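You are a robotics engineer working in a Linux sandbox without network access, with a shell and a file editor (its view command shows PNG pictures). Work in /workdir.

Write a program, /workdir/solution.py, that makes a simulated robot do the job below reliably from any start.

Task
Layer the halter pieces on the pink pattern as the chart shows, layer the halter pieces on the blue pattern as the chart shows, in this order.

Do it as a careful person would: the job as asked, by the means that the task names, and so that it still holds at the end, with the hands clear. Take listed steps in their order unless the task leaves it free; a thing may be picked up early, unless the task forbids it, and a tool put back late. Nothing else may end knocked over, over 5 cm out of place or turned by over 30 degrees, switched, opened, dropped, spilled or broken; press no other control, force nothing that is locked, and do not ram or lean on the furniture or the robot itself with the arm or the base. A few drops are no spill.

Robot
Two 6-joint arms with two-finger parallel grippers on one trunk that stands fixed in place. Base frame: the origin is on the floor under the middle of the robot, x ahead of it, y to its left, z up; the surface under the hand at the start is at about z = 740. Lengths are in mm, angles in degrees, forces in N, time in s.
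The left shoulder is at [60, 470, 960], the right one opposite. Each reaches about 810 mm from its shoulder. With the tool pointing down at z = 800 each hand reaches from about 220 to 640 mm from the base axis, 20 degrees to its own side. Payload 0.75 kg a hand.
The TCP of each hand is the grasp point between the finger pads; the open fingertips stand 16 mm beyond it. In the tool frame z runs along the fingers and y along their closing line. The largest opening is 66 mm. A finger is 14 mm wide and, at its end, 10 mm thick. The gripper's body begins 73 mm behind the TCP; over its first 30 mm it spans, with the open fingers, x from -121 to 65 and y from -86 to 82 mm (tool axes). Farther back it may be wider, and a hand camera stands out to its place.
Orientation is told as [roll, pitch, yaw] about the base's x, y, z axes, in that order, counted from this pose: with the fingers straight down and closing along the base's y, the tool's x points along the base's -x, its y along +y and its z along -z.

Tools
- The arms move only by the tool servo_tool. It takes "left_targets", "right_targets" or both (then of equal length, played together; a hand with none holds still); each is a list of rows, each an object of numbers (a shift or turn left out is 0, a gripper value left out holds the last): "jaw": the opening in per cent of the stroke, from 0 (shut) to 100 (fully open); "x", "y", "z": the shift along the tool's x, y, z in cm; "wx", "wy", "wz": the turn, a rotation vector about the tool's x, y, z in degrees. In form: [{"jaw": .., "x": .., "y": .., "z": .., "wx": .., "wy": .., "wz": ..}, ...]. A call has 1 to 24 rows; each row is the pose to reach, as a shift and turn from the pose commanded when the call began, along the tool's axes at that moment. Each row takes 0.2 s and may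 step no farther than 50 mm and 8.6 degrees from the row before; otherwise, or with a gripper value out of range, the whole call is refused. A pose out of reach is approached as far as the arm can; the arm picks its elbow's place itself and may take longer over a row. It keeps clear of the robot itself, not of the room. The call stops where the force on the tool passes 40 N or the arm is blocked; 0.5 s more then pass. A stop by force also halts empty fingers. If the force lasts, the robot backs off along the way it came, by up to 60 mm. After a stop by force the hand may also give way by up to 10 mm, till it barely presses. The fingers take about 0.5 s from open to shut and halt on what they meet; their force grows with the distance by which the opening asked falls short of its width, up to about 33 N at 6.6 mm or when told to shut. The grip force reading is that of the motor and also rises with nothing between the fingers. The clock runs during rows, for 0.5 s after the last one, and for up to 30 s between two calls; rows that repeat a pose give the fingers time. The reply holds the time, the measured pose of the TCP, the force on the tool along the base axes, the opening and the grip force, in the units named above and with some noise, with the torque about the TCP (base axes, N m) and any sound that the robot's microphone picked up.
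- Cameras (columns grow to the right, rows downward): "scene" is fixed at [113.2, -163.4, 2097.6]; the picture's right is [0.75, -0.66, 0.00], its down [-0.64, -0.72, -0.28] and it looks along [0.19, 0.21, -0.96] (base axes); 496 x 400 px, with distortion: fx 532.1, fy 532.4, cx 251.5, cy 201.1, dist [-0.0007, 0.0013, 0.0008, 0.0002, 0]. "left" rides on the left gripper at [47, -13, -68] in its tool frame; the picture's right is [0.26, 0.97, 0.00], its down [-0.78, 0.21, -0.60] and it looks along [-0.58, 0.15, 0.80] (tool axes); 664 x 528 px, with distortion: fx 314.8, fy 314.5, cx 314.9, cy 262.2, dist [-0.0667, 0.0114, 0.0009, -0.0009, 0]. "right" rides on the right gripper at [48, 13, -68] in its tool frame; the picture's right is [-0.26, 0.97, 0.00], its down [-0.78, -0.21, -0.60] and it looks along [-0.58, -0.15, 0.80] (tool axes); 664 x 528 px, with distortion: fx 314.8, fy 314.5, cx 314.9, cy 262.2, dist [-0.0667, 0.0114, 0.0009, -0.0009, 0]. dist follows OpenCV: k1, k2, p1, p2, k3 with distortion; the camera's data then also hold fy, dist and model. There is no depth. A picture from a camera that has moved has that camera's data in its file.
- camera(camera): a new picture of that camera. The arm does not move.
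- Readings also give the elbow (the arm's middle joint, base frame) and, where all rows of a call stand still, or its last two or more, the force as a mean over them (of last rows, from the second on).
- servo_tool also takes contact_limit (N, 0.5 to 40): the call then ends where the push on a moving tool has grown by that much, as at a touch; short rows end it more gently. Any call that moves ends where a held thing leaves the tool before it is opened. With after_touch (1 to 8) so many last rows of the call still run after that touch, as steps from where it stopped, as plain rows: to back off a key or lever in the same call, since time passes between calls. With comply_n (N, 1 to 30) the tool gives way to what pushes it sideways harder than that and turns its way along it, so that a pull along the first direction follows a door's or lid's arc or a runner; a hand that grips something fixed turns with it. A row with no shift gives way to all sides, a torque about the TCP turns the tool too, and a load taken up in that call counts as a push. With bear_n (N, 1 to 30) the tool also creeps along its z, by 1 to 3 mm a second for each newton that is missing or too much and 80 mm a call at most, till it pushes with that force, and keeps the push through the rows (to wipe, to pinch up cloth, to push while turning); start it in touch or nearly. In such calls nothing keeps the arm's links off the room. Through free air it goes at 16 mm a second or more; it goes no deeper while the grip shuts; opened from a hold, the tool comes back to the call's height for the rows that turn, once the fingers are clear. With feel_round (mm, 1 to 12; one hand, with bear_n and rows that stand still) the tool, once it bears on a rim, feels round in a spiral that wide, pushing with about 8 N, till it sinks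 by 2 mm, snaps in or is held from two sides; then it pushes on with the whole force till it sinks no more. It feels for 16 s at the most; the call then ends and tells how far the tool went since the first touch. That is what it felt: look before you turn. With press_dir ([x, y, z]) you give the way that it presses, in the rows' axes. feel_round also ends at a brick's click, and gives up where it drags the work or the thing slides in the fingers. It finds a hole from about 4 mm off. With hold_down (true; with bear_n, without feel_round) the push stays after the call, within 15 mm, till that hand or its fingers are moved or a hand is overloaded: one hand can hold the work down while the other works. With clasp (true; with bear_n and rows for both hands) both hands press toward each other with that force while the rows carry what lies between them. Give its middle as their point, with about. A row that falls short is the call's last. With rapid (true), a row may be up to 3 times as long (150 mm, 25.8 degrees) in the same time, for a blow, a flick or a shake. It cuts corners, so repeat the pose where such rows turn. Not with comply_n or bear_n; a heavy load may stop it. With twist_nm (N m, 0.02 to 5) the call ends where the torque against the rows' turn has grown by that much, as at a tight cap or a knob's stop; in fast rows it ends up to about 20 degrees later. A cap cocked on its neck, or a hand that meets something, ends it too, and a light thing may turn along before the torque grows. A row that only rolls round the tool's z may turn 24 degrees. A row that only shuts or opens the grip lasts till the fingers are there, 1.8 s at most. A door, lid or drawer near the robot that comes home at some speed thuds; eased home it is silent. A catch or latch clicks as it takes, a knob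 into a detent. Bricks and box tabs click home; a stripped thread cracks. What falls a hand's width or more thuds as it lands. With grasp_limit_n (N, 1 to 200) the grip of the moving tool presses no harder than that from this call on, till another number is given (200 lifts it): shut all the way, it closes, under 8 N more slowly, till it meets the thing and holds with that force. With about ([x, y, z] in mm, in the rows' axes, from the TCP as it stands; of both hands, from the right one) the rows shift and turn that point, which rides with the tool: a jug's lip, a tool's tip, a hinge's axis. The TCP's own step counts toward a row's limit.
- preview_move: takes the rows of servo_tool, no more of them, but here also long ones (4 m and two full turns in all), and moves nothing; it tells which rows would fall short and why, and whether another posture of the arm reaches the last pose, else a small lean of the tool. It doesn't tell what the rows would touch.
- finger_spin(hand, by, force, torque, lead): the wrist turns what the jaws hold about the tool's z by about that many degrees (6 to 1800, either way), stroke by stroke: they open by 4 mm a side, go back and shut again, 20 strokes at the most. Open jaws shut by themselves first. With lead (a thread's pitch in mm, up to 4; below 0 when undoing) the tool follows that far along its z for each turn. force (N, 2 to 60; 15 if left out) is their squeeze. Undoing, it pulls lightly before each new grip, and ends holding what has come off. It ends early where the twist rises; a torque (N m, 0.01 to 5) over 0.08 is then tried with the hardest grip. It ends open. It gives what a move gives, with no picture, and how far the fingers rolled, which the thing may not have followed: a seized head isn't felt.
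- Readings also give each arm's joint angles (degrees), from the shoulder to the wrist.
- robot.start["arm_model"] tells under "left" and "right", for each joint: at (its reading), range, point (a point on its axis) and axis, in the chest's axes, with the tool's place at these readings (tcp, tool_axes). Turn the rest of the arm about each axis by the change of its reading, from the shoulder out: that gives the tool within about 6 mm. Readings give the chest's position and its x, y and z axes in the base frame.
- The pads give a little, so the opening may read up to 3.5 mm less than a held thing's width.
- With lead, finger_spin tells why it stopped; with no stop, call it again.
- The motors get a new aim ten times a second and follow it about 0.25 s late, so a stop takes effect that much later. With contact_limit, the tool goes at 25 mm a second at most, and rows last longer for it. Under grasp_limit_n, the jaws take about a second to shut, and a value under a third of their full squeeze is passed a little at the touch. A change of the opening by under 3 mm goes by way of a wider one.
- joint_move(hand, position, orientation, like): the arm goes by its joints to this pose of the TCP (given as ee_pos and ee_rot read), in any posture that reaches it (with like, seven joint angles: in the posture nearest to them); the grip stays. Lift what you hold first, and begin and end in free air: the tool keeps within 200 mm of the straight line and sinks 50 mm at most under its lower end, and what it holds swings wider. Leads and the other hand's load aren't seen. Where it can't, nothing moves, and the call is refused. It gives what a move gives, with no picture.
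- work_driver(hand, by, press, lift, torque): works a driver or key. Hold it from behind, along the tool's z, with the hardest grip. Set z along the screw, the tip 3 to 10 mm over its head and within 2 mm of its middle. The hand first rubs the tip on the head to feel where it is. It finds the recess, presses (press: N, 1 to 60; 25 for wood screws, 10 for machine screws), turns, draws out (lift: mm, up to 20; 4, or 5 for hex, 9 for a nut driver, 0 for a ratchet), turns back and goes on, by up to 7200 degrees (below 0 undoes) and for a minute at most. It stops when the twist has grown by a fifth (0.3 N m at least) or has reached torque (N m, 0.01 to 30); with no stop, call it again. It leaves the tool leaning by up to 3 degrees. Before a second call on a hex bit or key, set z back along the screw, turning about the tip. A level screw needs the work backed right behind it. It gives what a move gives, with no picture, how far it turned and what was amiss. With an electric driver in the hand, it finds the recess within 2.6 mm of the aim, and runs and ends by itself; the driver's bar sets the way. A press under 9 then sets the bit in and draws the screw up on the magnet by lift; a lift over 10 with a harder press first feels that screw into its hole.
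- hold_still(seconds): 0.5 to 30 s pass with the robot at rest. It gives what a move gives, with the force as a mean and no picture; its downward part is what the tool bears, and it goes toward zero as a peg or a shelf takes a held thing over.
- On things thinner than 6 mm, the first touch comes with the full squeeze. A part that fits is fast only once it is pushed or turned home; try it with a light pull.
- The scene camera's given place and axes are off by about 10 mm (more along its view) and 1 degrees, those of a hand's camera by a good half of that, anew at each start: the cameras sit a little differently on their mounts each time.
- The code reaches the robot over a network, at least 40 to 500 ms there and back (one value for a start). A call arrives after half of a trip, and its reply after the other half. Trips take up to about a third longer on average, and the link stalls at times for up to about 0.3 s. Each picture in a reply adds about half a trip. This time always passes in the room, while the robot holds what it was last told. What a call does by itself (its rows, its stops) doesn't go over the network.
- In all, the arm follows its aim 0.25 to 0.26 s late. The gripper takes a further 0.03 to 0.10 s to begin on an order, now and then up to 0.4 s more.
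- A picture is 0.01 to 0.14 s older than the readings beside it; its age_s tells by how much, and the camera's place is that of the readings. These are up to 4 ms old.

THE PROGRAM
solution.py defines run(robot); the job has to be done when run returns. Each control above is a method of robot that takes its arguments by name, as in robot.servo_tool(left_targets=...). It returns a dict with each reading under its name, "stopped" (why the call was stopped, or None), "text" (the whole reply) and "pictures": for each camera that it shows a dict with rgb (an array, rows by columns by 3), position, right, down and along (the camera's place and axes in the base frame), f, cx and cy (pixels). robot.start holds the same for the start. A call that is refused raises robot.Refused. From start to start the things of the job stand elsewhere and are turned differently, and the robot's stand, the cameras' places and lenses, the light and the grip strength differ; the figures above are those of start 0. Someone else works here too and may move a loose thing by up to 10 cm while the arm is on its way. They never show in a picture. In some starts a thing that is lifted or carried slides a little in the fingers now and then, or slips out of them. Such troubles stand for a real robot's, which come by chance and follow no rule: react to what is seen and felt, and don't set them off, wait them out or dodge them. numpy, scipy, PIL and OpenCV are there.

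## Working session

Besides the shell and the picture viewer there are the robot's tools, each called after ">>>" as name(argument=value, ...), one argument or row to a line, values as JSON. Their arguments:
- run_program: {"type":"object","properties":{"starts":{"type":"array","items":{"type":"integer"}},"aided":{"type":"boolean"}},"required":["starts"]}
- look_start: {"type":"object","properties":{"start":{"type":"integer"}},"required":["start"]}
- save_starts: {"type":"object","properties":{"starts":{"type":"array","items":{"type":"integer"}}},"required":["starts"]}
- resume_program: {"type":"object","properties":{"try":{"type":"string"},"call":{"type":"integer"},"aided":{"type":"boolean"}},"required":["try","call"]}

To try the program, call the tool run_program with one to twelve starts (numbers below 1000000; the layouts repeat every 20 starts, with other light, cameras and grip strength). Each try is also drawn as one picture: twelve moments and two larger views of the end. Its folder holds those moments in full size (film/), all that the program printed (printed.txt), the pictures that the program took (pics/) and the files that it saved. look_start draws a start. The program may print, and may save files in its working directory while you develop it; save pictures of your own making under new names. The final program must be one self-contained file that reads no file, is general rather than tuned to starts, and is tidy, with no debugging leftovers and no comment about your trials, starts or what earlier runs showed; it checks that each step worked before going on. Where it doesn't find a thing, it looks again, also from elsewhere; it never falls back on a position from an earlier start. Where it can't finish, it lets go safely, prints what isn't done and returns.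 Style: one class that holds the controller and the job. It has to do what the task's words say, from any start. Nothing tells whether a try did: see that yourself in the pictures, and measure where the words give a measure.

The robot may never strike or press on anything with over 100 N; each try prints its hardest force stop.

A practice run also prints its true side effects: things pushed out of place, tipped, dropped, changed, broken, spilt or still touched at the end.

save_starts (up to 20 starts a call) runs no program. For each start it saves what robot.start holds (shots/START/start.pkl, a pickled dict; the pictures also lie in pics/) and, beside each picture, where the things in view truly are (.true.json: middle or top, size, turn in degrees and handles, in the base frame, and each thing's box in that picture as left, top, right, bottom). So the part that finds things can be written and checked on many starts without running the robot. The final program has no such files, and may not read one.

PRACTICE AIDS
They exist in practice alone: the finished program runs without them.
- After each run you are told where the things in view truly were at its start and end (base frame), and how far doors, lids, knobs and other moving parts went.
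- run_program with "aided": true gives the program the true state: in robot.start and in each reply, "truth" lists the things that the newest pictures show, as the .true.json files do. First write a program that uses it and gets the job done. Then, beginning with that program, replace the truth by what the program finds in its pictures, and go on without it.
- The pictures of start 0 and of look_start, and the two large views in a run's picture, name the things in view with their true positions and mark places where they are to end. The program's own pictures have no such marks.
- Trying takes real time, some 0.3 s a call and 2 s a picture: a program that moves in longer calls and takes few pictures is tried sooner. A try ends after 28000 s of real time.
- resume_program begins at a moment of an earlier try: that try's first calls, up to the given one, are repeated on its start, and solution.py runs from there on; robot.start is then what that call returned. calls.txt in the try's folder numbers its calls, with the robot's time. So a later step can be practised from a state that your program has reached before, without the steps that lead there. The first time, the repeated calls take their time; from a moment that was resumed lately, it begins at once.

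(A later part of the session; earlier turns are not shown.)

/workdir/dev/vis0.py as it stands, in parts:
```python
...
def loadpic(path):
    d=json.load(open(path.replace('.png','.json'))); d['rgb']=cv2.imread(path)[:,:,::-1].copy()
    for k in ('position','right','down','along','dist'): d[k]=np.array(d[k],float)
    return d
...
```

```bash
cd /workdir/dev; cat > core.py <<'EOF'
"""Layers the halter pieces on the pink pattern and then on the blue one.

Lengths are in mm and angles in radians. A hand's pose is the middle between its fingertips with the tool's
axes. Places are told in the frame of the cutting mat's grid, which lies close to the robot's base frame.
"""
from types import SimpleNamespace

import cv2
import numpy as np
from scipy import ndimage
from scipy.spatial.transform import Rotation

HANDS = ("left", "right")
JOINTS = [0, 1, 3, 4, 5, 6]
UP = np.array([0.0, 0.0, 1.0])
DOWNWARD = np.diag([-1.0, 1.0, -1.0])
STROKE = 66.0
TIP = np.array([3.8, 0.0, 16.0])
FRICTION = np.radians([[-0.15, -1.4, -0.4, -0.17, -0.35, -0.25], [0.15, 0.95, 0.4, 0.17, 0.35, 0.25]])

# Silhouette of a fingertip, from the middle of its end: pairs of points along three edges.
FINGER_EDGES = np.array([[[3.5, 0, 0], [-3.5, 0, 0]], [[-5.4, 0.1, -1.2], [-15.4, 2.8, -30]],
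                         [[11.2, 14.4, -30], [5.2, 2.4, -1.2]]])

MAT_Z = 749.0
GRID = np.array([19.95, 20.0])

# Half of a cloth piece's outline, from the apex round to the middle of the base.
HALF_OUTLINE = np.array([[75, 0], [71.6, 5], [66.4, 10], [53.4, 20], [38.3, 30], [21.1, 40], [2.2, 50],
                         [-19.3, 60], [-31.7, 65], [-46.3, 70], [-54.6, 72], [-63, 73], [-64.8, 70],
                         [-67.1, 65], [-68.7, 60], [-70.8, 50], [-72.3, 40], [-74.1, 20], [-74.8, 0]])
OUTLINE = np.vstack([HALF_OUTLINE, HALF_OUTLINE[-2:0:-1] * [1, -1]])
CORNERS = np.array([[75.0, 0.0], [-63.0, 73.0], [-63.0, -73.0]])
WEIGHT_CENTRE = np.array([-17.0, 0.0])
PATTERN_SCALE = 1.067


def rotation(vector):
    return Rotation.from_rotvec(vector).as_matrix()


def rotvec(matrix):
    return Rotation.from_matrix(matrix).as_rotvec()


def unit(v):
    return v / np.linalg.norm(v, axis=-1, keepdims=True)


def wrap(value, period=2 * np.pi):
    return (value + period / 2) % period - period / 2


def turned(points, angle):
    c, s = np.cos(angle), np.sin(angle)
    return np.asarray(points) @ np.array([[c, s], [-s, c]])


def placed(points, pose):
    return turned(points, pose[2]) + pose[:2]


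def raised(points, z):
    points = np.asarray(points, float)
    return np.concatenate([points, np.broadcast_to(z, points.shape[:-1])[..., None]], -1)


def tool_axes(yaw, tilt=0.0):
    """Fingers down, turned about the vertical, then tilted about their closing line."""
    return rotation(UP * yaw) @ rotation([0, tilt, 0]) @ DOWNWARD


def camera_axes(picture):
    u, _, v = np.linalg.svd(np.column_stack([picture["right"], picture["down"], picture["along"]]))
    return u @ v


def project(picture, place, axes, points):
    """Pixels of points; those outside the lens's field fall far off the picture."""
    local = (points - place) @ axes
    depth = np.maximum(local[..., 2], 1e-3)
    x, y = local[..., 0] / depth, local[..., 1] / depth
    k1, k2, p1, p2, k3 = picture.get("dist", np.zeros(5))
    r2 = np.minimum(x * x + y * y, 4.0)
    radial = 1 + r2 * (k1 + r2 * (k2 + r2 * k3))
    u = picture["f"] * (x * radial + 2 * p1 * x * y + p2 * (r2 + 2 * x * x)) + picture["cx"]
    v = picture.get("fy", picture["f"]) * (y * radial + p1 * (r2 + 2 * y * y) + 2 * p2 * x * y) + picture["cy"]
    return np.where((r2 < 4.0)[..., None], np.stack([u, v], -1), -1e3)


def rays(picture, pixels):
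    lens = np.array([[picture["f"], 0, picture["cx"]], [0, picture.get("fy", picture["f"]), picture["cy"]], [0, 0, 1]])
    flat = cv2.undistortPointsIter(np.asarray(pixels, float).reshape(-1, 1, 2), lens,
                                   np.asarray(picture.get("dist", np.zeros(5)), float), None, None, (3, 20, 1e-9))
    return raised(flat.reshape(-1, 2), 1.0)


def sample(image, pixels):
    flat = pixels.reshape(pixels.shape[0], -1, 2).astype(np.float32)
    values = cv2.remap(image, flat[..., 0], flat[..., 1], cv2.INTER_LINEAR)
    return values.reshape(pixels.shape[:-1] + image.shape[2:])


def rim(outline, count):
    """Evenly spaced points on a closed outline, with their outward normals."""
    closed = np.vstack([outline, outline[:1]])
    run = np.r_[0, np.cumsum(np.linalg.norm(np.diff(closed, axis=0), axis=1))]
    at = (np.arange(count) + 0.5) * run[-1] / count
    side = np.searchsorted(run, at) - 1
    along = unit(closed[side + 1] - closed[side])
    return closed[side] + along * (at - run[side])[:, None], np.column_stack([along[:, 1], -along[:, 0]])


class GiveUp(Exception):
    """A step cannot be done."""


class HalterJob:
    def __init__(self, robot):
        self.robot = robot
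        self.state = robot.start
        self.arms = {hand: self.describe_arm(hand) for hand in HANDS}
        self.grid_origin = None

    # ---------------------------------------------------------------- kinematics

    def describe_arm(self, hand):
        model, chest = self.state["arm_model"][hand], np.array(self.state["chest position"])
        picture = self.state["pictures"][hand]
        tcp, axes = self.read_pose(hand)
        u, _, v = np.linalg.svd(np.array(model["tool_axes"]).T)
        arm = SimpleNamespace(
            name=hand, home=np.radians(model["at"])[JOINTS], limits=np.radians(model["range"])[JOINTS],
            points=np.array(model["point"])[JOINTS] + chest, pivots=unit(np.array(model["axis"])[JOINTS]),
            tcp=np.array(model["tcp"]) + chest, axes=u @ v, side=1.0 if hand == "left" else -1.0,
            mount=axes.T @ (picture["position"] - tcp), mount_axes=axes.T @ camera_axes(picture),
            errors=np.zeros(24), expected=np.zeros(24), sightings=[], tip=TIP.copy(), lead=np.zeros(6),
            command=(tcp, axes), jaw=STROKE)
        arm.q = arm.aim = arm.home
        return arm

    def read_pose(self, hand):
        turn = Rotation.from_euler("xyz", self.state[hand + "_ee_rot"], degrees=True).as_matrix()
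        return np.array(self.state[hand + "_ee_pos"], float), turn @ DOWNWARD

    @staticmethod
    def chain(arm, q):
        """The TCP, the tool's axes, and the joints' axes and places, as the robot itself reckons them."""
        axes, shift, pivots, points = np.eye(3), np.zeros(3), np.empty((6, 3)), np.empty((6, 3))
        for i, turn in enumerate(rotation(arm.pivots * (q - arm.home)[:, None])):
            pivots[i], points[i] = axes @ arm.pivots[i], axes @ arm.points[i] + shift
            axes = axes @ turn
            shift = points[i] - axes @ arm.points[i]
        return axes @ arm.tcp + shift, axes @ arm.axes, pivots, points

    def true_chain(self, arm, q):
        """The same with the arm's errors: joint offsets, sag, and the turn and shift of its foot."""
        tcp, _, pivots, points = self.chain(arm, q)
        load = np.cross(pivots, tcp - points)[:, 2] / 400
        tcp, axes, pivots, points = self.chain(arm, q + arm.errors[:6] + arm.errors[6:12] * load)
        turn, foot = rotation(arm.errors[12:15]), arm.points[1]
        shift = foot + arm.errors[15:18] - turn @ foot
        return turn @ tcp + shift, turn @ axes, pivots @ turn.T, points @ turn.T + shift, load

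    def tip_pose(self, arm, q=None):
        tcp, axes = self.true_chain(arm, arm.q if q is None else q)[:2]
        return tcp + axes @ (arm.tip + arm.errors[21:] - arm.expected[21:]), axes

    def camera_pose(self, arm, q):
        tcp, axes = self.true_chain(arm, q)[:2]
        return tcp + axes @ (arm.mount + arm.errors[21:]), axes @ rotation(arm.errors[18:21]) @ arm.mount_axes

    def solve(self, arm, place, axes, seed, as_read=False):
        """Joint readings for a pose of the fingertips, or of the TCP as read; and how far they miss it."""
        q = seed.copy()
        for _ in range(40):
            at, now, pivots, points = (self.chain if as_read else self.true_chain)(arm, q)[:4]
            if not as_read:
                at = at + now @ (arm.tip + arm.errors[21:] - arm.expected[21:])
            miss = np.r_[place - at, 200 * rotvec(axes @ now.T)]
            if np.linalg.norm(miss) < 0.02:
                break
            jacobian = np.vstack([np.cross(pivots, at - points).T, 200 * pivots.T])
            step = np.linalg.solve(jacobian.T @ jacobian + 9 * np.eye(6), jacobian.T @ miss)
            q = np.clip(q + step / max(1, np.abs(step).max() / 0.4), *arm.limits.T)
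        return q, np.linalg.norm(miss)

    # ---------------------------------------------------------------- motion

    def note(self, reply):
        self.state = reply
        for arm in self.arms.values():
            seed = np.radians(reply[arm.name + "_joint angles"])[JOINTS]
            arm.q = self.solve(arm, *self.read_pose(arm.name), seed, as_read=True)[0]

    def send(self, arm, poses, **options):
        """Plays (TCP, axes, opening) rows as the robot reckons them; returns why it stopped, if it did."""
        rows, (tcp, axes) = [], arm.command
        for place, turn, jaw in poses:
            spin = rotvec(axes.T @ turn)
            parts = int(max(np.linalg.norm(place - tcp) / 48, np.linalg.norm(spin) / np.radians(8.3))) + 1
            rows += [(tcp + (place - tcp) * k / parts, axes @ rotation(spin * k / parts), jaw)
                     for k in range(1, parts + 1)]
            tcp, axes = place, turn
        for first in range(0, len(rows), 24):
            tcp, axes = arm.command
            targets = []
            for place, turn, jaw in rows[first:first + 24]:
                values = np.r_[axes.T @ (place - tcp) / 10, np.degrees(rotvec(axes.T @ turn)), 100 * jaw / STROKE]
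                targets.append(dict(zip(("x", "y", "z", "wx", "wy", "wz", "jaw"), values.tolist())))
            self.note(self.robot.servo_tool(**{arm.name + "_targets": targets}, **options))
            arm.command, arm.jaw = (place, turn), jaw
            if self.state["stopped"]:
                arm.command, arm.aim, arm.lead = self.read_pose(arm.name), arm.q, np.zeros(6)
                return self.state["stopped"]
        return None

    def follow(self, arm, poses, jaw=None, rest=0, **options):
        """Runs the fingertips through poses, a row each, and leads every moving joint by its friction."""
        jaws = np.broadcast_to(arm.jaw if jaw is None else jaw, len(poses))
        rows = []
        for (place, axes), opening in zip(poses, jaws):
            q, miss = self.solve(arm, place, axes, arm.aim)
            if miss > 3:
                raise GiveUp(f"the {arm.name} hand cannot reach {np.round(place)}")
            arm.lead = np.clip(arm.lead + 3 * (q - arm.aim), *FRICTION)
            arm.aim = q
            rows.append((*self.chain(arm, q + arm.lead)[:2], opening))
        return self.send(arm, rows + rows[-1:] * rest, **options)

    @staticmethod
    def line(start, end, step=35.0, turn=0.12):
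        spin = rotvec(start[1].T @ end[1])
        count = int(max(np.linalg.norm(end[0] - start[0]) / step, np.linalg.norm(spin) / turn)) + 1
        return [(start[0] + (end[0] - start[0]) * k / count, start[1] @ rotation(spin * k / count))
                for k in range(1, count + 1)]

    def aimed(self, arm):
        return self.tip_pose(arm, arm.aim)

    def move(self, arm, place, axes=None, step=35.0, **options):
        start = self.aimed(arm)
        end = np.asarray(place, float), start[1] if axes is None else axes
        return self.follow(arm, self.line(start, end, step), **options)

    def settle(self, arm, within=0.8, tries=4):
        """Urges on each joint that friction holds short of its aim."""
        for _ in range(tries):
            if np.linalg.norm(self.tip_pose(arm)[0] - self.aimed(arm)[0]) < within:
                break
            short = arm.aim - arm.q
            pull = arm.lead + short
            needed = np.where(short > 0, np.maximum(pull, 0.8 * FRICTION[1]), np.minimum(pull, 0.8 * FRICTION[0]))
            arm.lead = np.clip(np.where(np.abs(short) > np.radians(0.05), needed, arm.lead), *(3 * FRICTION))
            self.send(arm, [(*self.chain(arm, arm.aim + arm.lead)[:2], arm.jaw)] * 2)

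    def swing(self, arm, place, axes, seed=None):
        """A long move by the joints, through free air."""
        q, miss = self.solve(arm, np.asarray(place, float), axes, self.posture(arm, place, axes) if seed is None else seed)
        if miss > 3:
            raise GiveUp(f"the {arm.name} hand cannot reach {np.round(place)}")
        tcp, turn = self.chain(arm, q)[:2]
        angles = Rotation.from_matrix(turn @ DOWNWARD).as_euler("xyz", degrees=True)
        self.note(self.robot.joint_move(hand=arm.name, position=tcp.tolist(), orientation=angles.tolist(),
                                        like=np.degrees(np.insert(q, 2, 0)).tolist()))
        arm.command, arm.aim, arm.lead = (tcp, turn), q, np.zeros(6)

    def posture(self, arm, place, axes):
        """A first guess of the joints, elbow up, for a pose."""
        reach = (np.asarray(place) - 215 * axes[:, 2] - arm.points[1])[:2]
        bearing = np.arctan2(reach[1], reach[0])
        yaw = np.arctan2(-axes[0, 1], axes[1, 1])
        sense = arm.pivots[0, 2]
        return np.array([sense * bearing, 0.5, 1.5, 0.0, 1.1, wrap(yaw - bearing) * -sense])

    # ---------------------------------------------------------------- calibration

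    def look(self, arm):
        """A picture from a hand at rest, with the camera's true pose; the mat's grid refines the arm's errors."""
        picture = self.robot.camera(camera=arm.name)["pictures"][arm.name]
        axes = camera_axes(picture) @ arm.mount_axes.T
        q = self.solve(arm, picture["position"] - axes @ arm.mount, axes, arm.q, as_read=True)[0]
        arm.q = q
        return self.register(arm, picture, q)

    def register(self, arm, picture, q):
        place, axes = self.camera_pose(arm, q)
        found = self.fit_grid(picture, place, axes, sure=len(arm.sightings) >= 3)
        if found is not None:
            axes, height, node = found
            if self.grid_origin is None:
                self.grid_origin = place[:2] + node
            place = np.r_[place[:2] + wrap(self.grid_origin - place[:2] - node, GRID), MAT_Z + height]
            arm.sightings.append((q, place, axes))
            self.calibrate(arm)
        return SimpleNamespace(picture=picture, place=place, axes=axes, arm=arm, on_grid=found is not None,
                               image=cv2.GaussianBlur(picture["rgb"].astype(np.float32), (0, 0), 0.7))

    def calibrate(self, arm):
        spread = np.r_[np.radians([0.6, 0.5, 0.5, 3, 3, 3]), np.radians([0.4] * 6), np.radians([0.3] * 3), [6, 6, 3],
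                       np.radians([0.4] * 3), [1.5] * 3]
        scale = np.r_[[1 / 0.3] * 3, [1 / np.radians(0.06)] * 3]
        for _ in range(3):
            normal, pull = np.diag(spread ** -2.0), (arm.expected - arm.errors) / spread ** 2
            for q, place, axes in arm.sightings[:6] + arm.sightings[6:][-24:]:
                _, tool, pivots, points, load = self.true_chain(arm, q)
                at, now = self.camera_pose(arm, q)
                joints = np.vstack([np.cross(pivots, at - points).T, pivots.T])
                foot = np.vstack([np.cross(np.eye(3), at - points[1]).T, np.eye(3)])
                zero = np.zeros((3, 3))
                jacobian = np.hstack([joints, joints * load, foot, np.eye(6, 3), np.block([[zero, tool], [tool, zero]])])
                jacobian *= scale[:, None]
                miss = np.r_[place - at, rotvec(axes @ now.T)] * scale
                weight = 1 / np.sqrt(1 + miss @ miss / 50)
                normal += weight * jacobian.T @ jacobian
                pull += weight * jacobian.T @ miss
            arm.errors = arm.errors + np.linalg.solve(normal, pull)

    @staticmethod
    def mat_mask(rgb):
        red, green, blue = cv2.split(cv2.GaussianBlur(rgb.astype(np.float32), (0, 0), 1.5) + 4)
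        return (green > 1.12 * red) & (green > 0.97 * blue) & (green > 35)

    def grid_lines(self, rgb):
        """Pixels on thin bright lines of the mat, with the lines' directions and strengths."""
        mat = cv2.erode(self.mat_mask(rgb).astype(np.uint8), np.ones((7, 7), np.uint8)) > 0
        light = cv2.GaussianBlur(np.log(rgb.astype(np.float32).sum(2) + 30), (0, 0), 1.2)
        gx, gy = cv2.Sobel(light, -1, 1, 0) / 8, cv2.Sobel(light, -1, 0, 1) / 8
        xx, yy, xy = (cv2.Sobel(light, -1, *order) / 4 for order in ((2, 0), (0, 2), (1, 1)))
        a, b = (yy - xx) / 2, -xy
        strength = np.hypot(a, b) - (xx + yy) / 2
        across = np.arctan2(b, a) / 2
        offset = (gx * np.cos(across) + gy * np.sin(across)) / np.maximum(strength, 1e-6)
        ridge = mat & (xx + yy < 0) & (strength > 0.002)
        mean_a, mean_b, total = (cv2.GaussianBlur(v * strength * ridge, (0, 0), 2.5) for v in (a, b, np.hypot(a, b)))
        straight = np.hypot(mean_a, mean_b) / (total + 1e-12)
        v, u = np.nonzero(ridge & (np.abs(offset) < 0.6) & (straight > 0.7))
        best = np.argsort(-(strength * straight)[v, u])[:5000]
        v, u = v[best], u[best]
        pixels = np.column_stack([u + offset[v, u] * np.cos(across[v, u]), v + offset[v, u] * np.sin(across[v, u])])
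        angle = np.arctan2(mean_b[v, u], mean_a[v, u]) / 2
        return pixels, np.column_stack([-np.sin(angle), np.cos(angle)]), strength[v, u]

    def fit_grid(self, picture, place, axes, sure):
        """The camera's axes, its height and the way to a grid node under it, or None without a clear grid."""
        pixels, along, strength = self.grid_lines(picture["rgb"])
        if len(pixels) < 400:
            return None
        sight = unit(rays(picture, pixels))
        planes = unit(np.cross(sight, rays(picture, pixels + along)))
        near = (sight @ axes[2]) < -0.45
        if near.sum() < 400:
            return None
        sight, planes = sight[near], planes[near]
        trust = np.minimum(strength[near] / np.percentile(strength[near], 70), 1)
        height, each = place[2] - MAT_Z, np.arange(len(sight))

        # Each line's plane of sight holds one of the grid's two directions.
        for width in np.radians([2] if sure else [8, 6, 4, 3, 2, 2, 1.5, 1.5]):
            normals = planes @ axes.T
            gain = 1 / np.sqrt(np.maximum(1 - (sight @ axes.T)[:, :2] ** 2, 0.05))
            runs = np.argmin(np.abs(normals[:, :2] * gain), 1)
            miss = (normals[:, :2] * gain)[each, runs]
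            jacobian = np.cross(normals, np.eye(3)[runs]) * gain[each, runs, None]
            weight = trust / (1 + (miss / width) ** 2) ** 2
            if not sure:
                step = np.linalg.solve(jacobian.T * weight @ jacobian + np.eye(3), jacobian.T * weight @ miss)
                axes = rotation(-step) @ axes
        trust, across = trust * (np.abs(miss) < np.radians(8)), 1 - runs

        # The spacing of the lines gives the height, their phase the node.
        seen = sight @ axes.T
        slope = seen[each, across] / -seen[:, 2] / GRID[across]
        heights = height + np.arange(-1, 1, 0.02) * (3 if sure else 25)
        waves = np.exp(2j * np.pi * np.outer(heights, slope)) * trust
        sums = np.column_stack([waves[:, across == k].sum(1) for k in (0, 1)])
        best = np.argmax(np.abs(sums).sum(1))
        height, node = heights[best], np.angle(sums[best]) / (2 * np.pi) * GRID

        for width in (4, 3, 2, 1.5, 1, 0.8, 0.8, 0.8):
            seen = sight @ axes.T
            hit = seen * (height / -seen[:, 2:])
            slant = np.eye(3)[across] + np.outer(hit[each, across] / height, UP)
            pixel = np.linalg.norm((slant @ axes)[:, :2], axis=1) * (hit @ axes[:, 2]) / picture["f"]
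            miss = wrap(hit[each, across] - node[across], GRID[across]) / pixel
            jacobian = np.column_stack([np.cross(hit, slant), slant[:, 2], -np.eye(2)[across]]) / pixel[:, None]
            weight = trust / (1 + (miss / width) ** 2) ** 2
            normal = jacobian.T * weight @ jacobian + 1e-3 * np.eye(6)
            step = -np.linalg.solve(normal, jacobian.T * weight @ miss)
            axes, height, node = rotation(step[:3]) @ axes, height + step[3], node + step[4:]
        doubt = np.sqrt(np.diag(np.linalg.inv(normal)))
        if trust[np.abs(miss) < 1].sum() < 0.6 * trust.sum() or doubt[3:].max() > 0.4:
            return None
        return axes, height, node

    def find_fingertips(self, arm, picture, opening):
        """Fits the fingertips' silhouettes, which tells how the camera sits on its mount; returns the fit's share."""
        steps = [np.linspace(0, 1, n)[:, None] for n in (6, 20, 20)]
        half = np.vstack([a + (b - a) * t for (a, b), t in zip(FINGER_EDGES, steps)]) + [0, opening / 2, 0]
        runs = np.vstack([np.tile(unit(b - a), (len(t), 1)) for (a, b), t in zip(FINGER_EDGES, steps)])
        points, runs = np.vstack([half, half * [1, -1, 1]]) + TIP, np.vstack([runs, runs * [-1, 1, -1]])

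        def seen(shift, where=points):
            return project(picture, arm.mount + shift, arm.mount_axes, where)

        def outward(shift):
            along = unit(seen(shift, points + runs) - seen(shift))
            return np.column_stack([along[:, 1], -along[:, 0]])

        light = cv2.GaussianBlur(picture["rgb"].max(2).astype(np.float32), (0, 0), 0.9)
        shifts = np.stack(np.meshgrid(*[np.arange(-20, 21, 1.33)] * 3), -1).reshape(-1, 1, 3)
        pixels, normals, level = seen(shifts), outward(np.zeros(3)), np.log(light + 15)
        contrast = sample(level, pixels + 3.5 * normals) - sample(level, pixels - 3.5 * normals)
        shift = shifts[np.argmax(np.clip(contrast, -0.4, 0.4).mean(1)), 0]
        for span in (5, 3, 2, 2):
            pixels, normals, t = seen(shift), outward(shift), np.arange(-span, span, 0.1)
            probe = pixels[:, None] + t[:, None] * normals[:, None]
            rise = sample(light, probe + 0.7 * normals[:, None]) - sample(light, probe - 0.7 * normals[:, None])
            miss = t[rise.argmax(1)]
            weight = np.clip(rise.max(1) / 10, 0, 1) / (1 + (2 * miss / span) ** 2) ** 2
            jacobian = np.column_stack([((seen(shift + d) - pixels) * normals).sum(1) for d in np.eye(3)])
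            shift = shift + np.linalg.solve(jacobian.T * weight @ jacobian + np.eye(3), jacobian.T * weight @ miss)
        arm.errors[21:] = arm.expected[21:] = shift
        return np.mean((np.abs(miss) < 1.2) & (rise.max(1) > 2))

    # ---------------------------------------------------------------- outlines

    def fit_outline(self, view, outline, pose, z, spans=(10, 5, 2.5, 1.5, 1.5)):
        """Draws an outline onto the colour edges near it; returns its pose, and each rim point's miss or NaN."""
        points, normals = rim(outline, 120)
        pose, size = np.array(pose, float), np.array(view.image.shape[1::-1])
        for span in spans:
            at, out, t = placed(points, pose), turned(normals, pose[2]), np.arange(-span - 1, span + 1.01, 0.25)
            pixels = project(view.picture, view.place, view.axes, raised(at[:, None] + t[:, None] * out[:, None], z))
            colours = sample(view.image, pixels)
            visible = ((pixels > 2) & (pixels < size - 3)).all((1, 2)) & (colours.max(2).min(1) > 45)
            change = np.linalg.norm(colours[:, 8:] - colours[:, :-8], axis=2)
            miss = t[4:-4][change.argmax(1)]
            weight = visible * np.clip(change.max(1) / 20, 0, 1) / (1 + (2 * miss / span) ** 2) ** 2
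            lever = at - pose[:2]
            jacobian = np.column_stack([out, lever[:, 0] * out[:, 1] - lever[:, 1] * out[:, 0]])
            pose += np.linalg.solve(jacobian.T * weight @ jacobian + np.diag([0.1, 0.1, 300]), jacobian.T * weight @ miss)
        return pose, np.where(visible, miss, np.nan)
EOF
cat > ../tmp/t.py <<'EOF'
import sys; sys.path.insert(0,'dev')
from core import *
import pickle,time,json,vis0
np.set_printoptions(precision=2,suppress=True,linewidth=170)
class R: pass
for i in range(20):
    r=R(); r.start=pickle.load(open(f'shots/{i}/start.pkl','rb')); j=HalterJob(r)
    T=json.load(open(f'shots/{i}/pics/000_scene.true.json'))['things']
    for h,a in j.arms.items():
        t=time.time(); p=r.start['pictures'][h]; s=j.find_fingertips(a,p,66); j.grid_origin=None; v=j.register(a,p,a.q)
        x=[x for x in T if x['name']==('pink pattern' if h=='left' else 'blue pattern')][0]; B=[x for x in T if 'board' in x['name']][0]
        pose,miss=j.fit_outline(v,OUTLINE*PATTERN_SCALE,[*x['centre'][:2],0],753,spans=(20,10,5,2.5,1.5,1.5))
        print(i,h[0],'%.2f'%s,a.expected[21:],v.on_grid,np.degrees(a.errors[:6]),'pat',pose[:2]-x['centre'][:2],'%.2f'%np.degrees(pose[2]),np.isfinite(miss).sum(),(np.abs(miss)<1).sum(),'%.2f'%(time.time()-t), j.solve(a,*j.tip_pose(a),j.posture(a,*j.tip_pose(a)))[1]<1)
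r=R(); r.start=pickle.load(open(f'shots/2/start.pkl','rb')); j=HalterJob(r); a=j.arms['left']
for n,w in (('000',66),('004',65.9),('007',40),('010',39.8),('028',39.8)):
    p=vis0.loadpic(f'runs/003_start2/pics/{n}_left.png'); s=j.find_fingertips(a,p,w); ax,hh,_=j.fit_grid(p,p['position'],camera_axes(p),False)
    print(n,s,a.expected[21:],'tip z',MAT_Z+hh+(ax@a.mount_axes.T@(TIP-a.mount-a.expected[21:]))[2])
EOF
cd ..; python3 tmp/t.py
```

```text
0 l 0.22 [-12.32  -9.86 -11.08] True [ 0.    0.66  0.74  0.32 -3.71 -0.59] pat [17.18 -9.18] -0.16 52 52 1.40 True
0 r 0.14 [19.98 -6.92 10.65] True [ 0.34 -0.17 -0.16 -2.89  1.96 -1.  ] pat [-20.96  -2.87] -0.07 90 90 0.83 True
1 l 0.14 [-17.17 -18.7    8.81] False [0. 0. 0. 0. 0. 0.] pat [  5.3 -16.2] 0.64 120 40 1.07 True
1 r 0.22 [-15.23  19.42   3.73] True [-0.16 -0.1  -0.13  1.34  1.73  1.14] pat [-7.52 11.88] -3.64 55 38 0.91 True
2 l 0.18 [-15.96 -16.07  10.59] False [0. 0. 0. 0. 0. 0.] pat [ 14.77 -11.43] 1.21 78 77 1.27 True
2 r 0.21 [ -1.08 -20.21 -20.2 ] True [ 0.11  0.44  0.28 -2.06 -2.82  1.58] pat [-17.59 -12.07] 4.17 55 27 1.01 True
3 l 0.11 [-7.8  -4.01 17.65] True [-0.   -0.72 -0.71  0.86  2.81 -2.64] pat [12.75 -4.43] 0.05 94 94 0.85 True
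3 r 0.15 [16.91  5.16 11.17] False [0. 0. 0. 0. 0. 0.] pat [-15.79   1.65] 0.01 111 44 1.12 True
4 l 0.12 [ -4.6  -19.41  10.79] True [-0.28 -0.65 -0.58  3.09  1.71 -1.09] pat [ -7.44 -10.07] 3.71 91 43 0.89 True
4 r 0.09 [-12.28 -14.59  15.06] True [ 0.37 -0.7  -0.65 -2.16  1.29 -3.28] pat [-4.45 -6.73] 4.69 72 50 1.31 True
5 l 0.17 [19.72  2.78 -0.59] False [0. 0. 0. 0. 0. 0.] pat [-11.06  13.41] 9.13 120 29 1.00 True
5 r 0.13 [-14.62  16.03  13.21] True [ 0.13 -0.46 -0.45 -0.9   0.74 -1.6 ] pat [0.44 6.92] -3.26 84 49 1.17 True
6 l 0.11 [ 15.69 -10.76  16.68] True [-0.33 -0.61 -0.48  2.43  2.02  1.92] pat [-16.7  -7.2] -0.05 80 80 0.86 True
6 r 0.13 [-18.39   9.28 -17.23] False [0. 0. 0. 0. 0. 0.] pat [4.81 9.32] 3.09 120 60 1.05 True
7 l 0.21 [-16.04 -20.15 -15.25] True [-0.05  0.56  0.51  1.96 -1.64 -2.52] pat [ -6.65 -15.2 ] 3.95 27 22 0.85 True
7 r 0.10 [18.72 20.03 19.44] True [-0.03 -0.67 -0.41  0.71  0.02 -1.83] pat [1.87 6.86] -2.79 80 46 1.04 True
8 l 0.12 [ -1.67 -20.14 -13.21] True [ 0.14  0.51  0.4  -0.93 -2.22 -2.16] pat [  0.12 -21.96] -0.08 75 75 1.01 True
8 r 0.20 [16.23 10.72 19.3 ] True [-0.42 -1.01 -0.74  2.77  0.24  3.08] pat [-10.62  11.44] 0.00 120 120 0.93 True
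9 l 0.18 [13.57 -5.33 11.19] True [ 0.29 -0.19 -0.21 -1.9   1.19 -2.06] pat [-17.45  -7.24] -0.02 71 71 1.15 True
9 r 0.13 [ 5.27  8.09 10.01] False [0. 0. 0. 0. 0. 0.] pat [3.95 4.26] -0.64 120 58 0.92 True
10 l 0.08 [  3.45 -16.04  -8.62] True [-0.38  0.02  0.11  3.4  -0.67  2.63] pat [ -2.61 -21.15] 0.09 98 98 1.24 True
10 r 0.24 [ -9.32  19.75 -15.05] False [0. 0. 0. 0. 0. 0.] pat [-3.55  7.95] -5.62 60 37 1.03 True
11 l 0.22 [19.92  9.14 20.05] False [0. 0. 0. 0. 0. 0.] pat [-1.06 11.61] 4.60 108 34 0.85 True
11 r 0.22 [ -3.21  19.87 -11.91] False [0. 0. 0. 0. 0. 0.] pat [-2.26  1.48] 0.02 113 34 0.91 True
12 l 0.13 [-14.76 -20.09 -19.29] False [0. 0. 0. 0. 0. 0.] pat [16.33  6.1 ] 2.59 44 31 1.42 True
12 r 0.12 [ -1.7   18.6  -18.52] True [-0.09  0.58  0.43  1.19 -0.83 -0.55] pat [-1.68 15.52] 7.42 83 22 0.90 True
13 l 0.20 [ 13.46 -18.56  19.61] True [ 0.26 -0.8  -0.54 -2.4   0.27  0.38] pat [-11.38 -12.5 ] -0.03 72 72 1.31 True
13 r 0.18 [-14.28  17.34 -20.44] False [0. 0. 0. 0. 0. 0.] pat [-1.32 -0.79] 1.32 62 24 0.92 True
14 l 0.17 [ 19.99 -17.45   7.91] False [0. 0. 0. 0. 0. 0.] pat [-8.06  5.7 ] 1.64 120 50 1.32 True
14 r 0.17 [15.97  1.21 17.98] True [-0.08 -0.32 -0.28  1.03  0.19 -0.6 ] pat [-5.13 -2.26] 1.48 120 43 0.95 True
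15 l 0.15 [-11.49 -20.47  11.62] True [-0.28 -0.55 -0.46  1.99  1.92  2.49] pat [  9.37 -17.28] 0.03 87 87 1.31 True
15 r 0.16 [13.1  13.34 19.95] False [0. 0. 0. 0. 0. 0.] pat [-4.74  3.49] -2.20 120 47 0.97 True
16 l 0.14 [-20.31 -19.8  -20.53] True [-0.13  1.13  1.03  1.03 -1.32  1.77] pat [ -5.38 -14.13] 3.16 31 21 1.30 True
16 r 0.17 [-13.36  19.68 -20.5 ] True [ 0.18  0.51  0.42 -1.71 -1.38 -1.56] pat [-4.52  6.03] -4.68 45 33 0.90 True
17 l 0.25 [-18.4  -20.12  -0.38] True [ 0.03 -0.16 -0.12 -0.35  0.37  0.33] pat [ -4.1 -13.3] 3.96 34 24 1.22 True
17 r 0.27 [11.73 19.87 20.43] True [-0.44 -0.79 -0.63  5.32  0.23 -3.01] pat [ 6.23 10.09] -5.24 48 31 0.99 True
18 l 0.13 [18.2  -6.73 17.68] True [-0.08 -0.41 -0.42  1.18  2.77 -1.11] pat [-3.92 -3.11] 3.10 114 58 1.27 True
18 r 0.22 [-11.96  13.03 -19.75] False [0. 0. 0. 0. 0. 0.] pat [-7.22 -4.56] 2.41 62 21 1.01 True
19 l 0.10 [10.56  9.59  4.83] True [ 0.16 -0.02 -0.08 -2.3   1.9   1.62] pat [-0.58  2.97] -4.13 29 16 1.37 True
19 r 0.27 [12.86 18.84 17.81] True [-0.06 -0.7  -0.67  0.24  3.74  0.93] pat [4.32 3.52] -4.34 72 37 0.89 TrueTraceback (most recent call last):
  File "/workdir/tmp/t.py", line 16, in <module>
    p=vis0.loadpic(f'runs/003_start2/pics/{n}_left.png'); s=j.find_fingertips(a,p,w); ax,hh,_=j.fit_grid(p,p['position'],camera_axes(p),False)
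                                                                                      ^^^^^^^
TypeError: cannot unpack non-iterable NoneType object
```

```bash
cd /workdir; sed -i 's/            return np.column_stack(\[along\[:, 1\], -along\[:, 0\]\])$/            return np.column_stack([-along[:, 1], along[:, 0]])/' dev/core.py; python3 tmp/t.py; python3 - <<'EOF'
import sys; sys.path.insert(0,'dev')
from core import *
import pickle
ims=[]
for i,h in ((1,'left'),(2,'left'),(3,'right'),(11,'right'),(13,'right'),(15,'right')):
    p=pickle.load(open(f'shots/{i}/start.pkl','rb'))['pictures'][h]; im=p['rgb'][:,:,::-1].copy()
    px,_,s=HalterJob.grid_lines(HalterJob,p['rgb'])
    for u in px: im[int(u[1]+.5),int(u[0]+.5)]=(0,0,255)
    ims.append(im)
cv2.imwrite('tmp/a.png',np.vstack([np.hstack(ims[:3]),np.hstack(ims[3:])]))
EOF
```

```text
0 l 0.96 [ 2.61 -1.75 10.9 ] True [-0.   -0.12 -0.04  0.37 -1.21 -0.57] pat [ 2.06 -0.95] -0.16 52 52 1.41 True
0 r 0.97 [ 0.32 -6.17  3.61] True [ 0.33  0.05 -0.   -2.92  1.26 -1.01] pat [-1.22 -2.  ] -0.07 90 90 0.99 True
1 l 0.92 [-5.03  0.92  4.  ] False [0. 0. 0. 0. 0. 0.] pat [13.3  -7.44] -0.91 120 107 1.34 True
1 r 0.97 [ 1.29 -1.77  1.11] True [-0.18  0.01 -0.03  1.33  1.38  1.1 ] pat [-2.62  2.02] 0.00 65 65 0.95 True
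2 l 0.90 [-1.1  -0.52  2.99] False [0. 0. 0. 0. 0. 0.] pat [2.58 5.37] 1.05 80 79 1.27 True
2 r 0.84 [ 1.95 -1.56 -4.49] True [ 0.15 -0.03  0.01 -2.04 -1.29  1.57] pat [ 3.39 -6.33] 0.02 69 69 1.00 True
3 l 1.00 [ 7.54 -4.39 -3.9 ] True [ 0.03  0.02 -0.06  0.81  0.49 -2.64] pat [-2.49 -4.98] 0.05 94 94 1.23 True
3 r 0.93 [-4.08  4.71 -1.57] False [0. 0. 0. 0. 0. 0.] pat [ 5.7  -1.38] -2.64 120 120 0.92 True
4 l 0.98 [10.05 -1.47 -7.41] True [-0.23 -0.05 -0.05  3.04 -0.18 -1.16] pat [ 0.59 -4.28] -0.03 120 120 1.19 True
4 r 0.90 [ 7.47  6.6  -6.24] True [ 0.34 -0.02 -0.05 -2.2  -0.86 -3.24] pat [3.17 0.33] -0.17 93 93 0.86 True
5 l 0.72 [-3.68  3.06  8.7 ] False [0. 0. 0. 0. 0. 0.] pat [ 8.11 19.57] 0.14 120 77 1.09 True
5 r 0.90 [ 1.41 -1.71 -2.07] True [ 0.16  0.05  0.05 -0.94 -0.87 -1.56] pat [ 1.71 -1.38] -0.10 101 101 0.98 True
6 l 0.96 [ 1.31 -4.45 -0.18] True [-0.29 -0.09 -0.05  2.37  0.37  1.87] pat [-2.16 -1.1 ] -0.04 80 80 0.98 True
6 r 0.72 [-2.16  3.58  5.04] False [0. 0. 0. 0. 0. 0.] pat [ 4.1  -6.06] -0.88 120 119 1.15 True
7 l 1.00 [-7.71 -0.9  -0.22] True [-0.05 -0.03 -0.05  2.    0.16 -2.47] pat [-0.13 -3.23] -0.18 35 35 0.98 True
7 r 0.72 [ 1.41  0.67 -3.31] True [-0.   -0.01  0.01  0.64 -2.1  -1.85] pat [ 3.69 -2.85] 0.02 71 71 1.23 True
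8 l 0.65 [-2.84  1.08  2.2 ] True [ 0.17 -0.02 -0.02 -0.87 -0.61 -2.14] pat [ 1.21 -0.6 ] -0.07 75 75 0.91 True
8 r 1.00 [ 0.83 -5.08 -5.8 ] True [-0.38 -0.19  0.01  2.68 -2.35  2.99] pat [ 4.94 -4.19] -0.01 120 120 1.12 True
9 l 0.99 [-2.76 -0.08  4.61] True [ 0.27  0.02 -0.03 -1.93  0.5  -2.08] pat [-1.08 -2.07] -0.02 71 71 0.88 True
9 r 0.79 [ 6.59 -0.05 -5.91] False [0. 0. 0. 0. 0. 0.] pat [ 9.09 -5.48] -1.07 120 120 1.31 True
10 l 0.92 [ 2.65  2.14 -4.12] True [-0.43 -0.15 -0.04  3.4  -0.14  2.61] pat [-1.82 -2.93] 0.09 98 98 1.01 True
10 r 0.98 [-2.68 -3.41  0.9 ] False [0. 0. 0. 0. 0. 0.] pat [12.46 -2.03] -1.38 70 69 1.19 True
11 l 0.85 [ 7.01  1.1  -9.5 ] False [0. 0. 0. 0. 0. 0.] pat [1.39 6.68] -6.01 119 70 0.87 True
11 r 0.66 [ 0.92 -5.33 -3.31] False [0. 0. 0. 0. 0. 0.] pat [11.5   5.47] -1.20 120 39 1.12 True
12 l 1.00 [ 2.3   1.37 -0.7 ] False [0. 0. 0. 0. 0. 0.] pat [0.58 6.86] -6.72 42 26 0.92 True
12 r 0.99 [-1.01  0.57 -0.35] True [-0.1   0.01 -0.03  1.25  0.97 -0.51] pat [-1.81  3.04] 0.00 79 79 1.31 True
13 l 0.58 [-4.17  2.63  0.02] True [ 0.24 -0.11 -0.01 -2.5  -1.87  0.44] pat [6.4  8.46] -0.02 72 72 0.91 True
13 r 0.85 [-8.95 -0.83  1.99] False [0. 0. 0. 0. 0. 0.] pat [6.46 8.8 ] -1.67 64 23 1.43 True
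14 l 1.00 [-1.79 -1.16 -3.97] False [0. 0. 0. 0. 0. 0.] pat [-9.03  9.77] -1.30 120 100 1.03 True
14 r 0.68 [-12.57   1.55   9.07] True [-0.08 -0.03  0.    1.   -0.73 -0.62] pat [1.46 0.65] -0.04 98 98 0.97 True
15 l 1.00 [ 0.62 -5.34 -2.49] True [-0.29 -0.08 -0.03  1.94  0.44  2.41] pat [-2.64 -2.22] 0.02 87 87 0.99 True
15 r 0.97 [  2.29   1.74 -12.65] False [0. 0. 0. 0. 0. 0.] pat [-1.92  5.59] -5.74 120 120 1.11 True
16 l 0.71 [-7.95 -1.86 14.2 ] True [-0.19 -0.01 -0.1   1.12  2.29  1.79] pat [-3.54 -3.45] -0.13 37 37 0.93 True
16 r 0.93 [ 9.78 -1.19 -3.68] True [ 0.23 -0.03 -0.07 -1.63  0.33 -1.52] pat [ 0.47 -0.35] 0.04 58 58 1.32 True
17 l 0.92 [-3.09  3.24 -4.03] True [ 0.02 -0.02 -0.01 -0.37 -0.06  0.33] pat [ 0.11 -0.08] -0.10 44 44 0.91 True
17 r 0.89 [-3.05  2.49  0.52] True [-0.38 -0.17 -0.07  5.28 -1.73 -3.11] pat [2.9  3.63] 0.02 37 37 1.23 True
18 l 0.96 [ 1.88 -0.16  3.86] True [-0.06 -0.   -0.06  1.12  1.45 -1.16] pat [-2.48 -5.76] -0.04 76 76 0.94 True
18 r 1.00 [ 1.58 -2.13 -5.25] False [0. 0. 0. 0. 0. 0.] pat [6.54 6.28] -8.01 70 38 1.13 True
19 l 0.99 [-0.35 -2.02  2.88] True [ 0.17  0.02 -0.04 -2.3   1.76  1.63] pat [-4.43 -0.19] -0.20 21 21 0.93 True
19 r 0.87 [-2.7   2.21 -5.55] True [-0.04  0.05  0.    0.13  1.35  0.89] pat [-3.01  1.43] 0.09 58 58 1.31 TrueTraceback (most recent call last):
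  File "/workdir/tmp/t.py", line 16, in <module>
    p=vis0.loadpic(f'runs/003_start2/pics/{n}_left.png'); s=j.find_fingertips(a,p,w); ax,hh,_=j.fit_grid(p,p['position'],camera_axes(p),False)
                                                                                      ^^^^^^^
TypeError: cannot unpack non-iterable NoneType object
```

View /workdir/tmp/a.png

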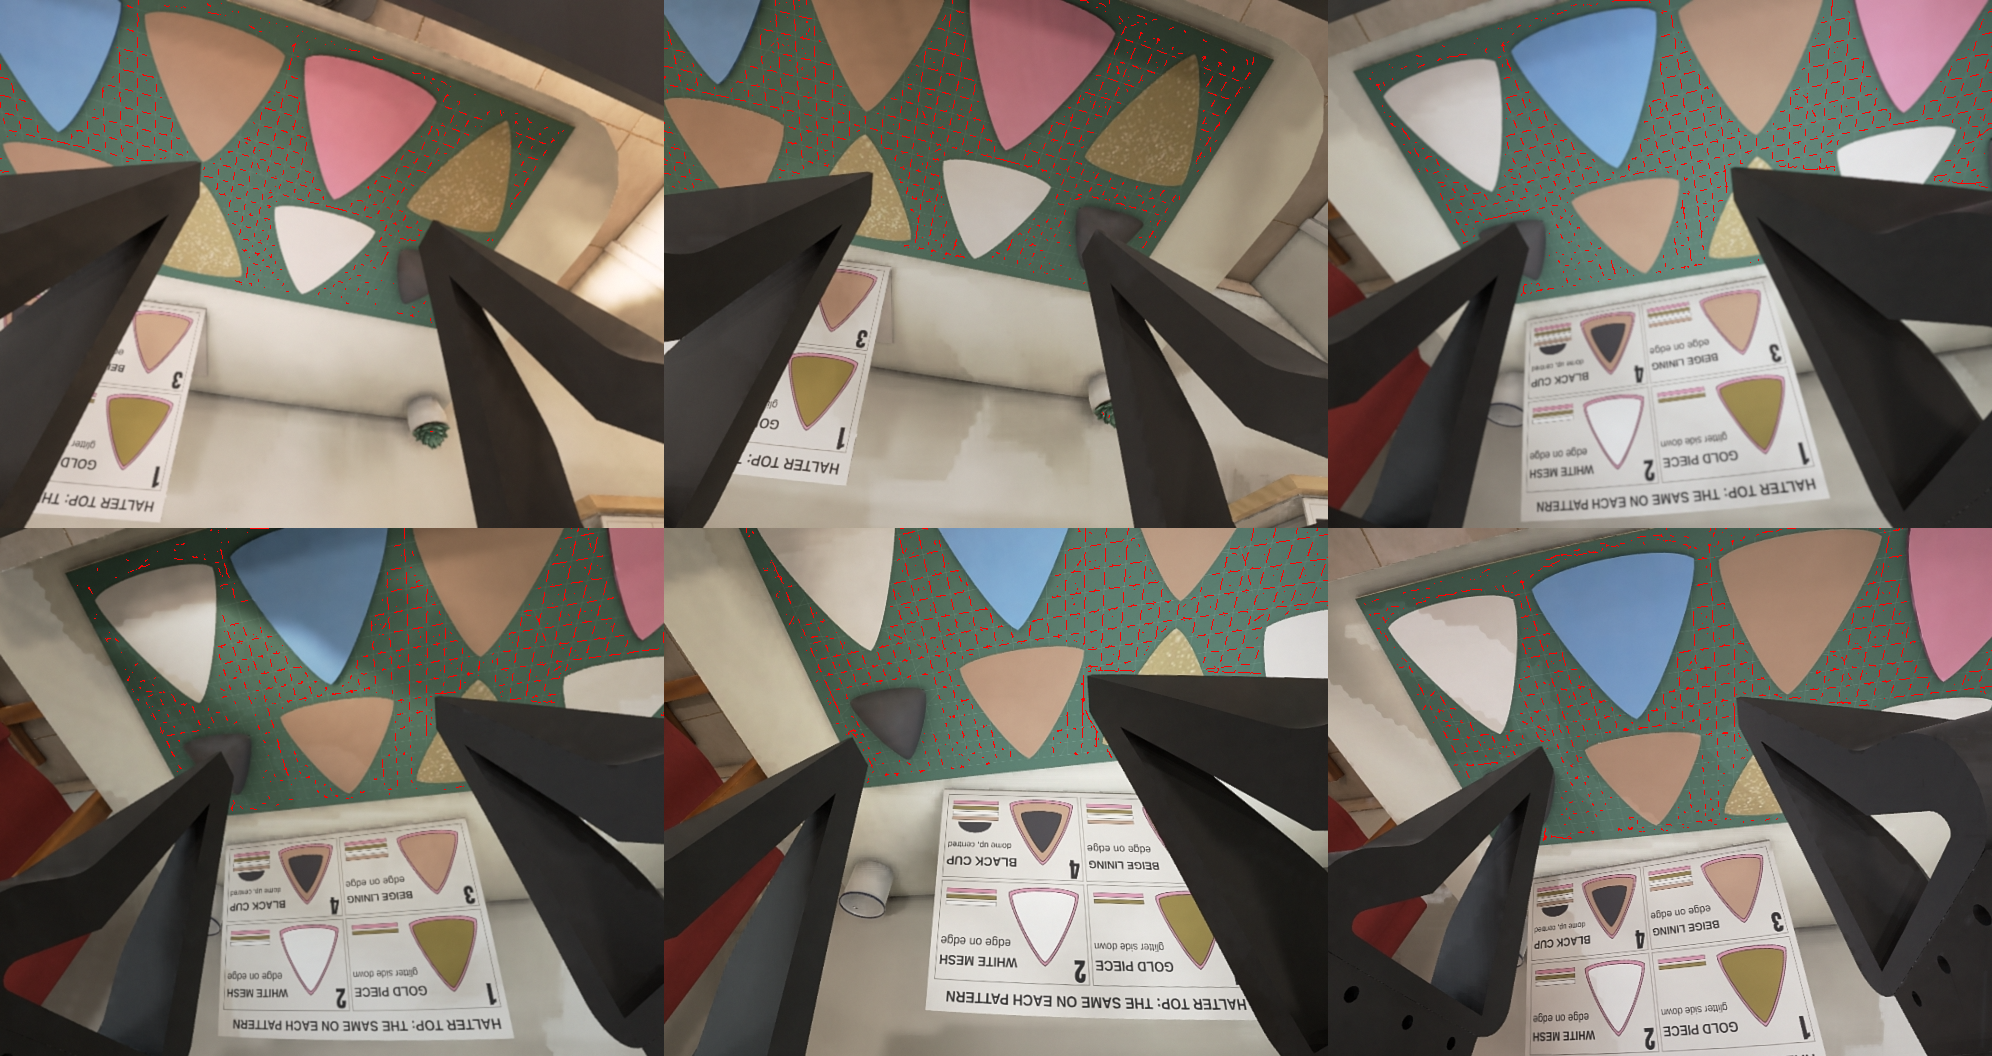

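```bash
cd /workdir; cat > tmp/t3.py <<'EOF'
import sys; sys.path.insert(0,'dev')
src=open('dev/core.py').read().replace("        if trust[np.abs(miss) < 1].sum()","        print('   inl %.2f'%(trust[np.abs(miss) < 1].sum()/trust.sum()),np.degrees(doubt[:3]),doubt[3:],np.degrees(rotvec(axes@a1.T)),len(miss),end='')\n        if trust[np.abs(miss) < 1].sum()").replace("        # The spacing of","        a1=axes\n        # The spacing of")
exec(src)
import pickle,vis0,glob
np.set_printoptions(precision=2,suppress=True,linewidth=170)
j=HalterJob.__new__(HalterJob)
for f in [f'shots/{i}/pics/000_{h}.png' for i,h in ((1,'left'),(2,'left'),(3,'right'),(11,'right'),(13,'right'),(15,'right'),(18,'right'),(17,'left'))]+sorted(glob.glob('runs/004_start16/pics/*t.png'))[2:14]:
    p=vis0.loadpic(f); j.fit_grid(p,p['position'],camera_axes(p),False); print(f[-24:])
EOF
python3 tmp/t3.py
```

```text
   inl 0.97 [0.04 0.08 0.02] [0.19 0.55 0.31] [-1.   -1.57  0.83] 2472hots/1/pics/000_left.png
   inl 0.96 [0.03 0.06 0.01] [0.11 0.44 0.23] [-0.68 -2.19  1.07] 3511hots/2/pics/000_left.png
   inl 0.97 [0.02 0.07 0.01] [0.15 0.49 0.2 ] [ 0.4  -3.15 -0.77] 3647ots/3/pics/000_right.png
   inl 0.65 [0.07 0.13 0.02] [0.42 0.87 0.53] [ 3.05 -3.28 -0.48] 3092ts/11/pics/000_right.png
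   inl 0.40 [0.06 0.13 0.02] [0.19 0.88 0.47] [ 0.03 -0.72 -1.13] 3969ts/13/pics/000_right.png
   inl 0.29 [0.05 0.1  0.04] [0.21 0.62 0.34] [ 0.28 -1.96 -0.45] 3448ts/15/pics/000_right.png
   inl 0.96 [0.03 0.07 0.01] [0.14 0.46 0.24] [ 1.43 -3.54 -0.78] 3944ts/18/pics/000_right.png
   inl 0.97 [0.02 0.04 0.01] [0.06 0.24 0.14] [-0.61 -2.13  0.95] 4566ots/17/pics/000_left.png
   inl 0.97 [0.03 0.03 0.01] [0.05 0.11 0.12] [-1.39 -1.74  1.12] 4426tart16/pics/017_left.png
   inl 0.92 [0.02 0.01 0.01] [0.03 0.04 0.05] [-1.5   1.09 -0.22] 4909tart16/pics/019_left.png
   inl 0.93 [0.02 0.02 0.01] [0.03 0.06 0.05] [ 2.    1.35 -0.15] 4756tart16/pics/022_left.png
   inl 0.92 [0.02 0.02 0.01] [0.03 0.04 0.04] [-0.19  1.32 -0.63] 4416tart16/pics/024_left.png
   inl 0.97 [0.02 0.03 0.01] [0.05 0.11 0.09] [-0.95  1.82 -0.71] 4864tart16/pics/027_left.png
   inl 0.92 [0.02 0.03 0.01] [0.05 0.05 0.05] [ 1.36 -1.58 -0.53] 4713tart16/pics/029_left.png
   inl 0.89 [0.02 0.02 0.01] [0.03 0.05 0.04] [ 0.04  1.6  -0.5 ] 4726tart16/pics/032_left.png
   inl 0.91 [0.04 0.06 0.03] [0.13 0.08 0.09] [-1.22 -1.75  0.9 ] 2153tart16/pics/034_left.png
   inl 0.98 [0.02 0.03 0.01] [0.06 0.16 0.1 ] [-0.97  0.64  1.49] 4286tart16/pics/037_left.png
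   inl 0.92 [0.03 0.02 0.01] [0.04 0.06 0.07] [-0.68  1.02  0.87] 3436tart16/pics/039_left.png
   inl 0.95 [0.03 0.02 0.02] [0.05 0.05 0.06] [-1.96  1.22 -0.29] 3921tart16/pics/042_left.png
   inl 0.94 [0.01 0.01 0.01] [0.02 0.03 0.04] [-0.17 -0.75  1.12] 4981tart16/pics/044_left.png
```

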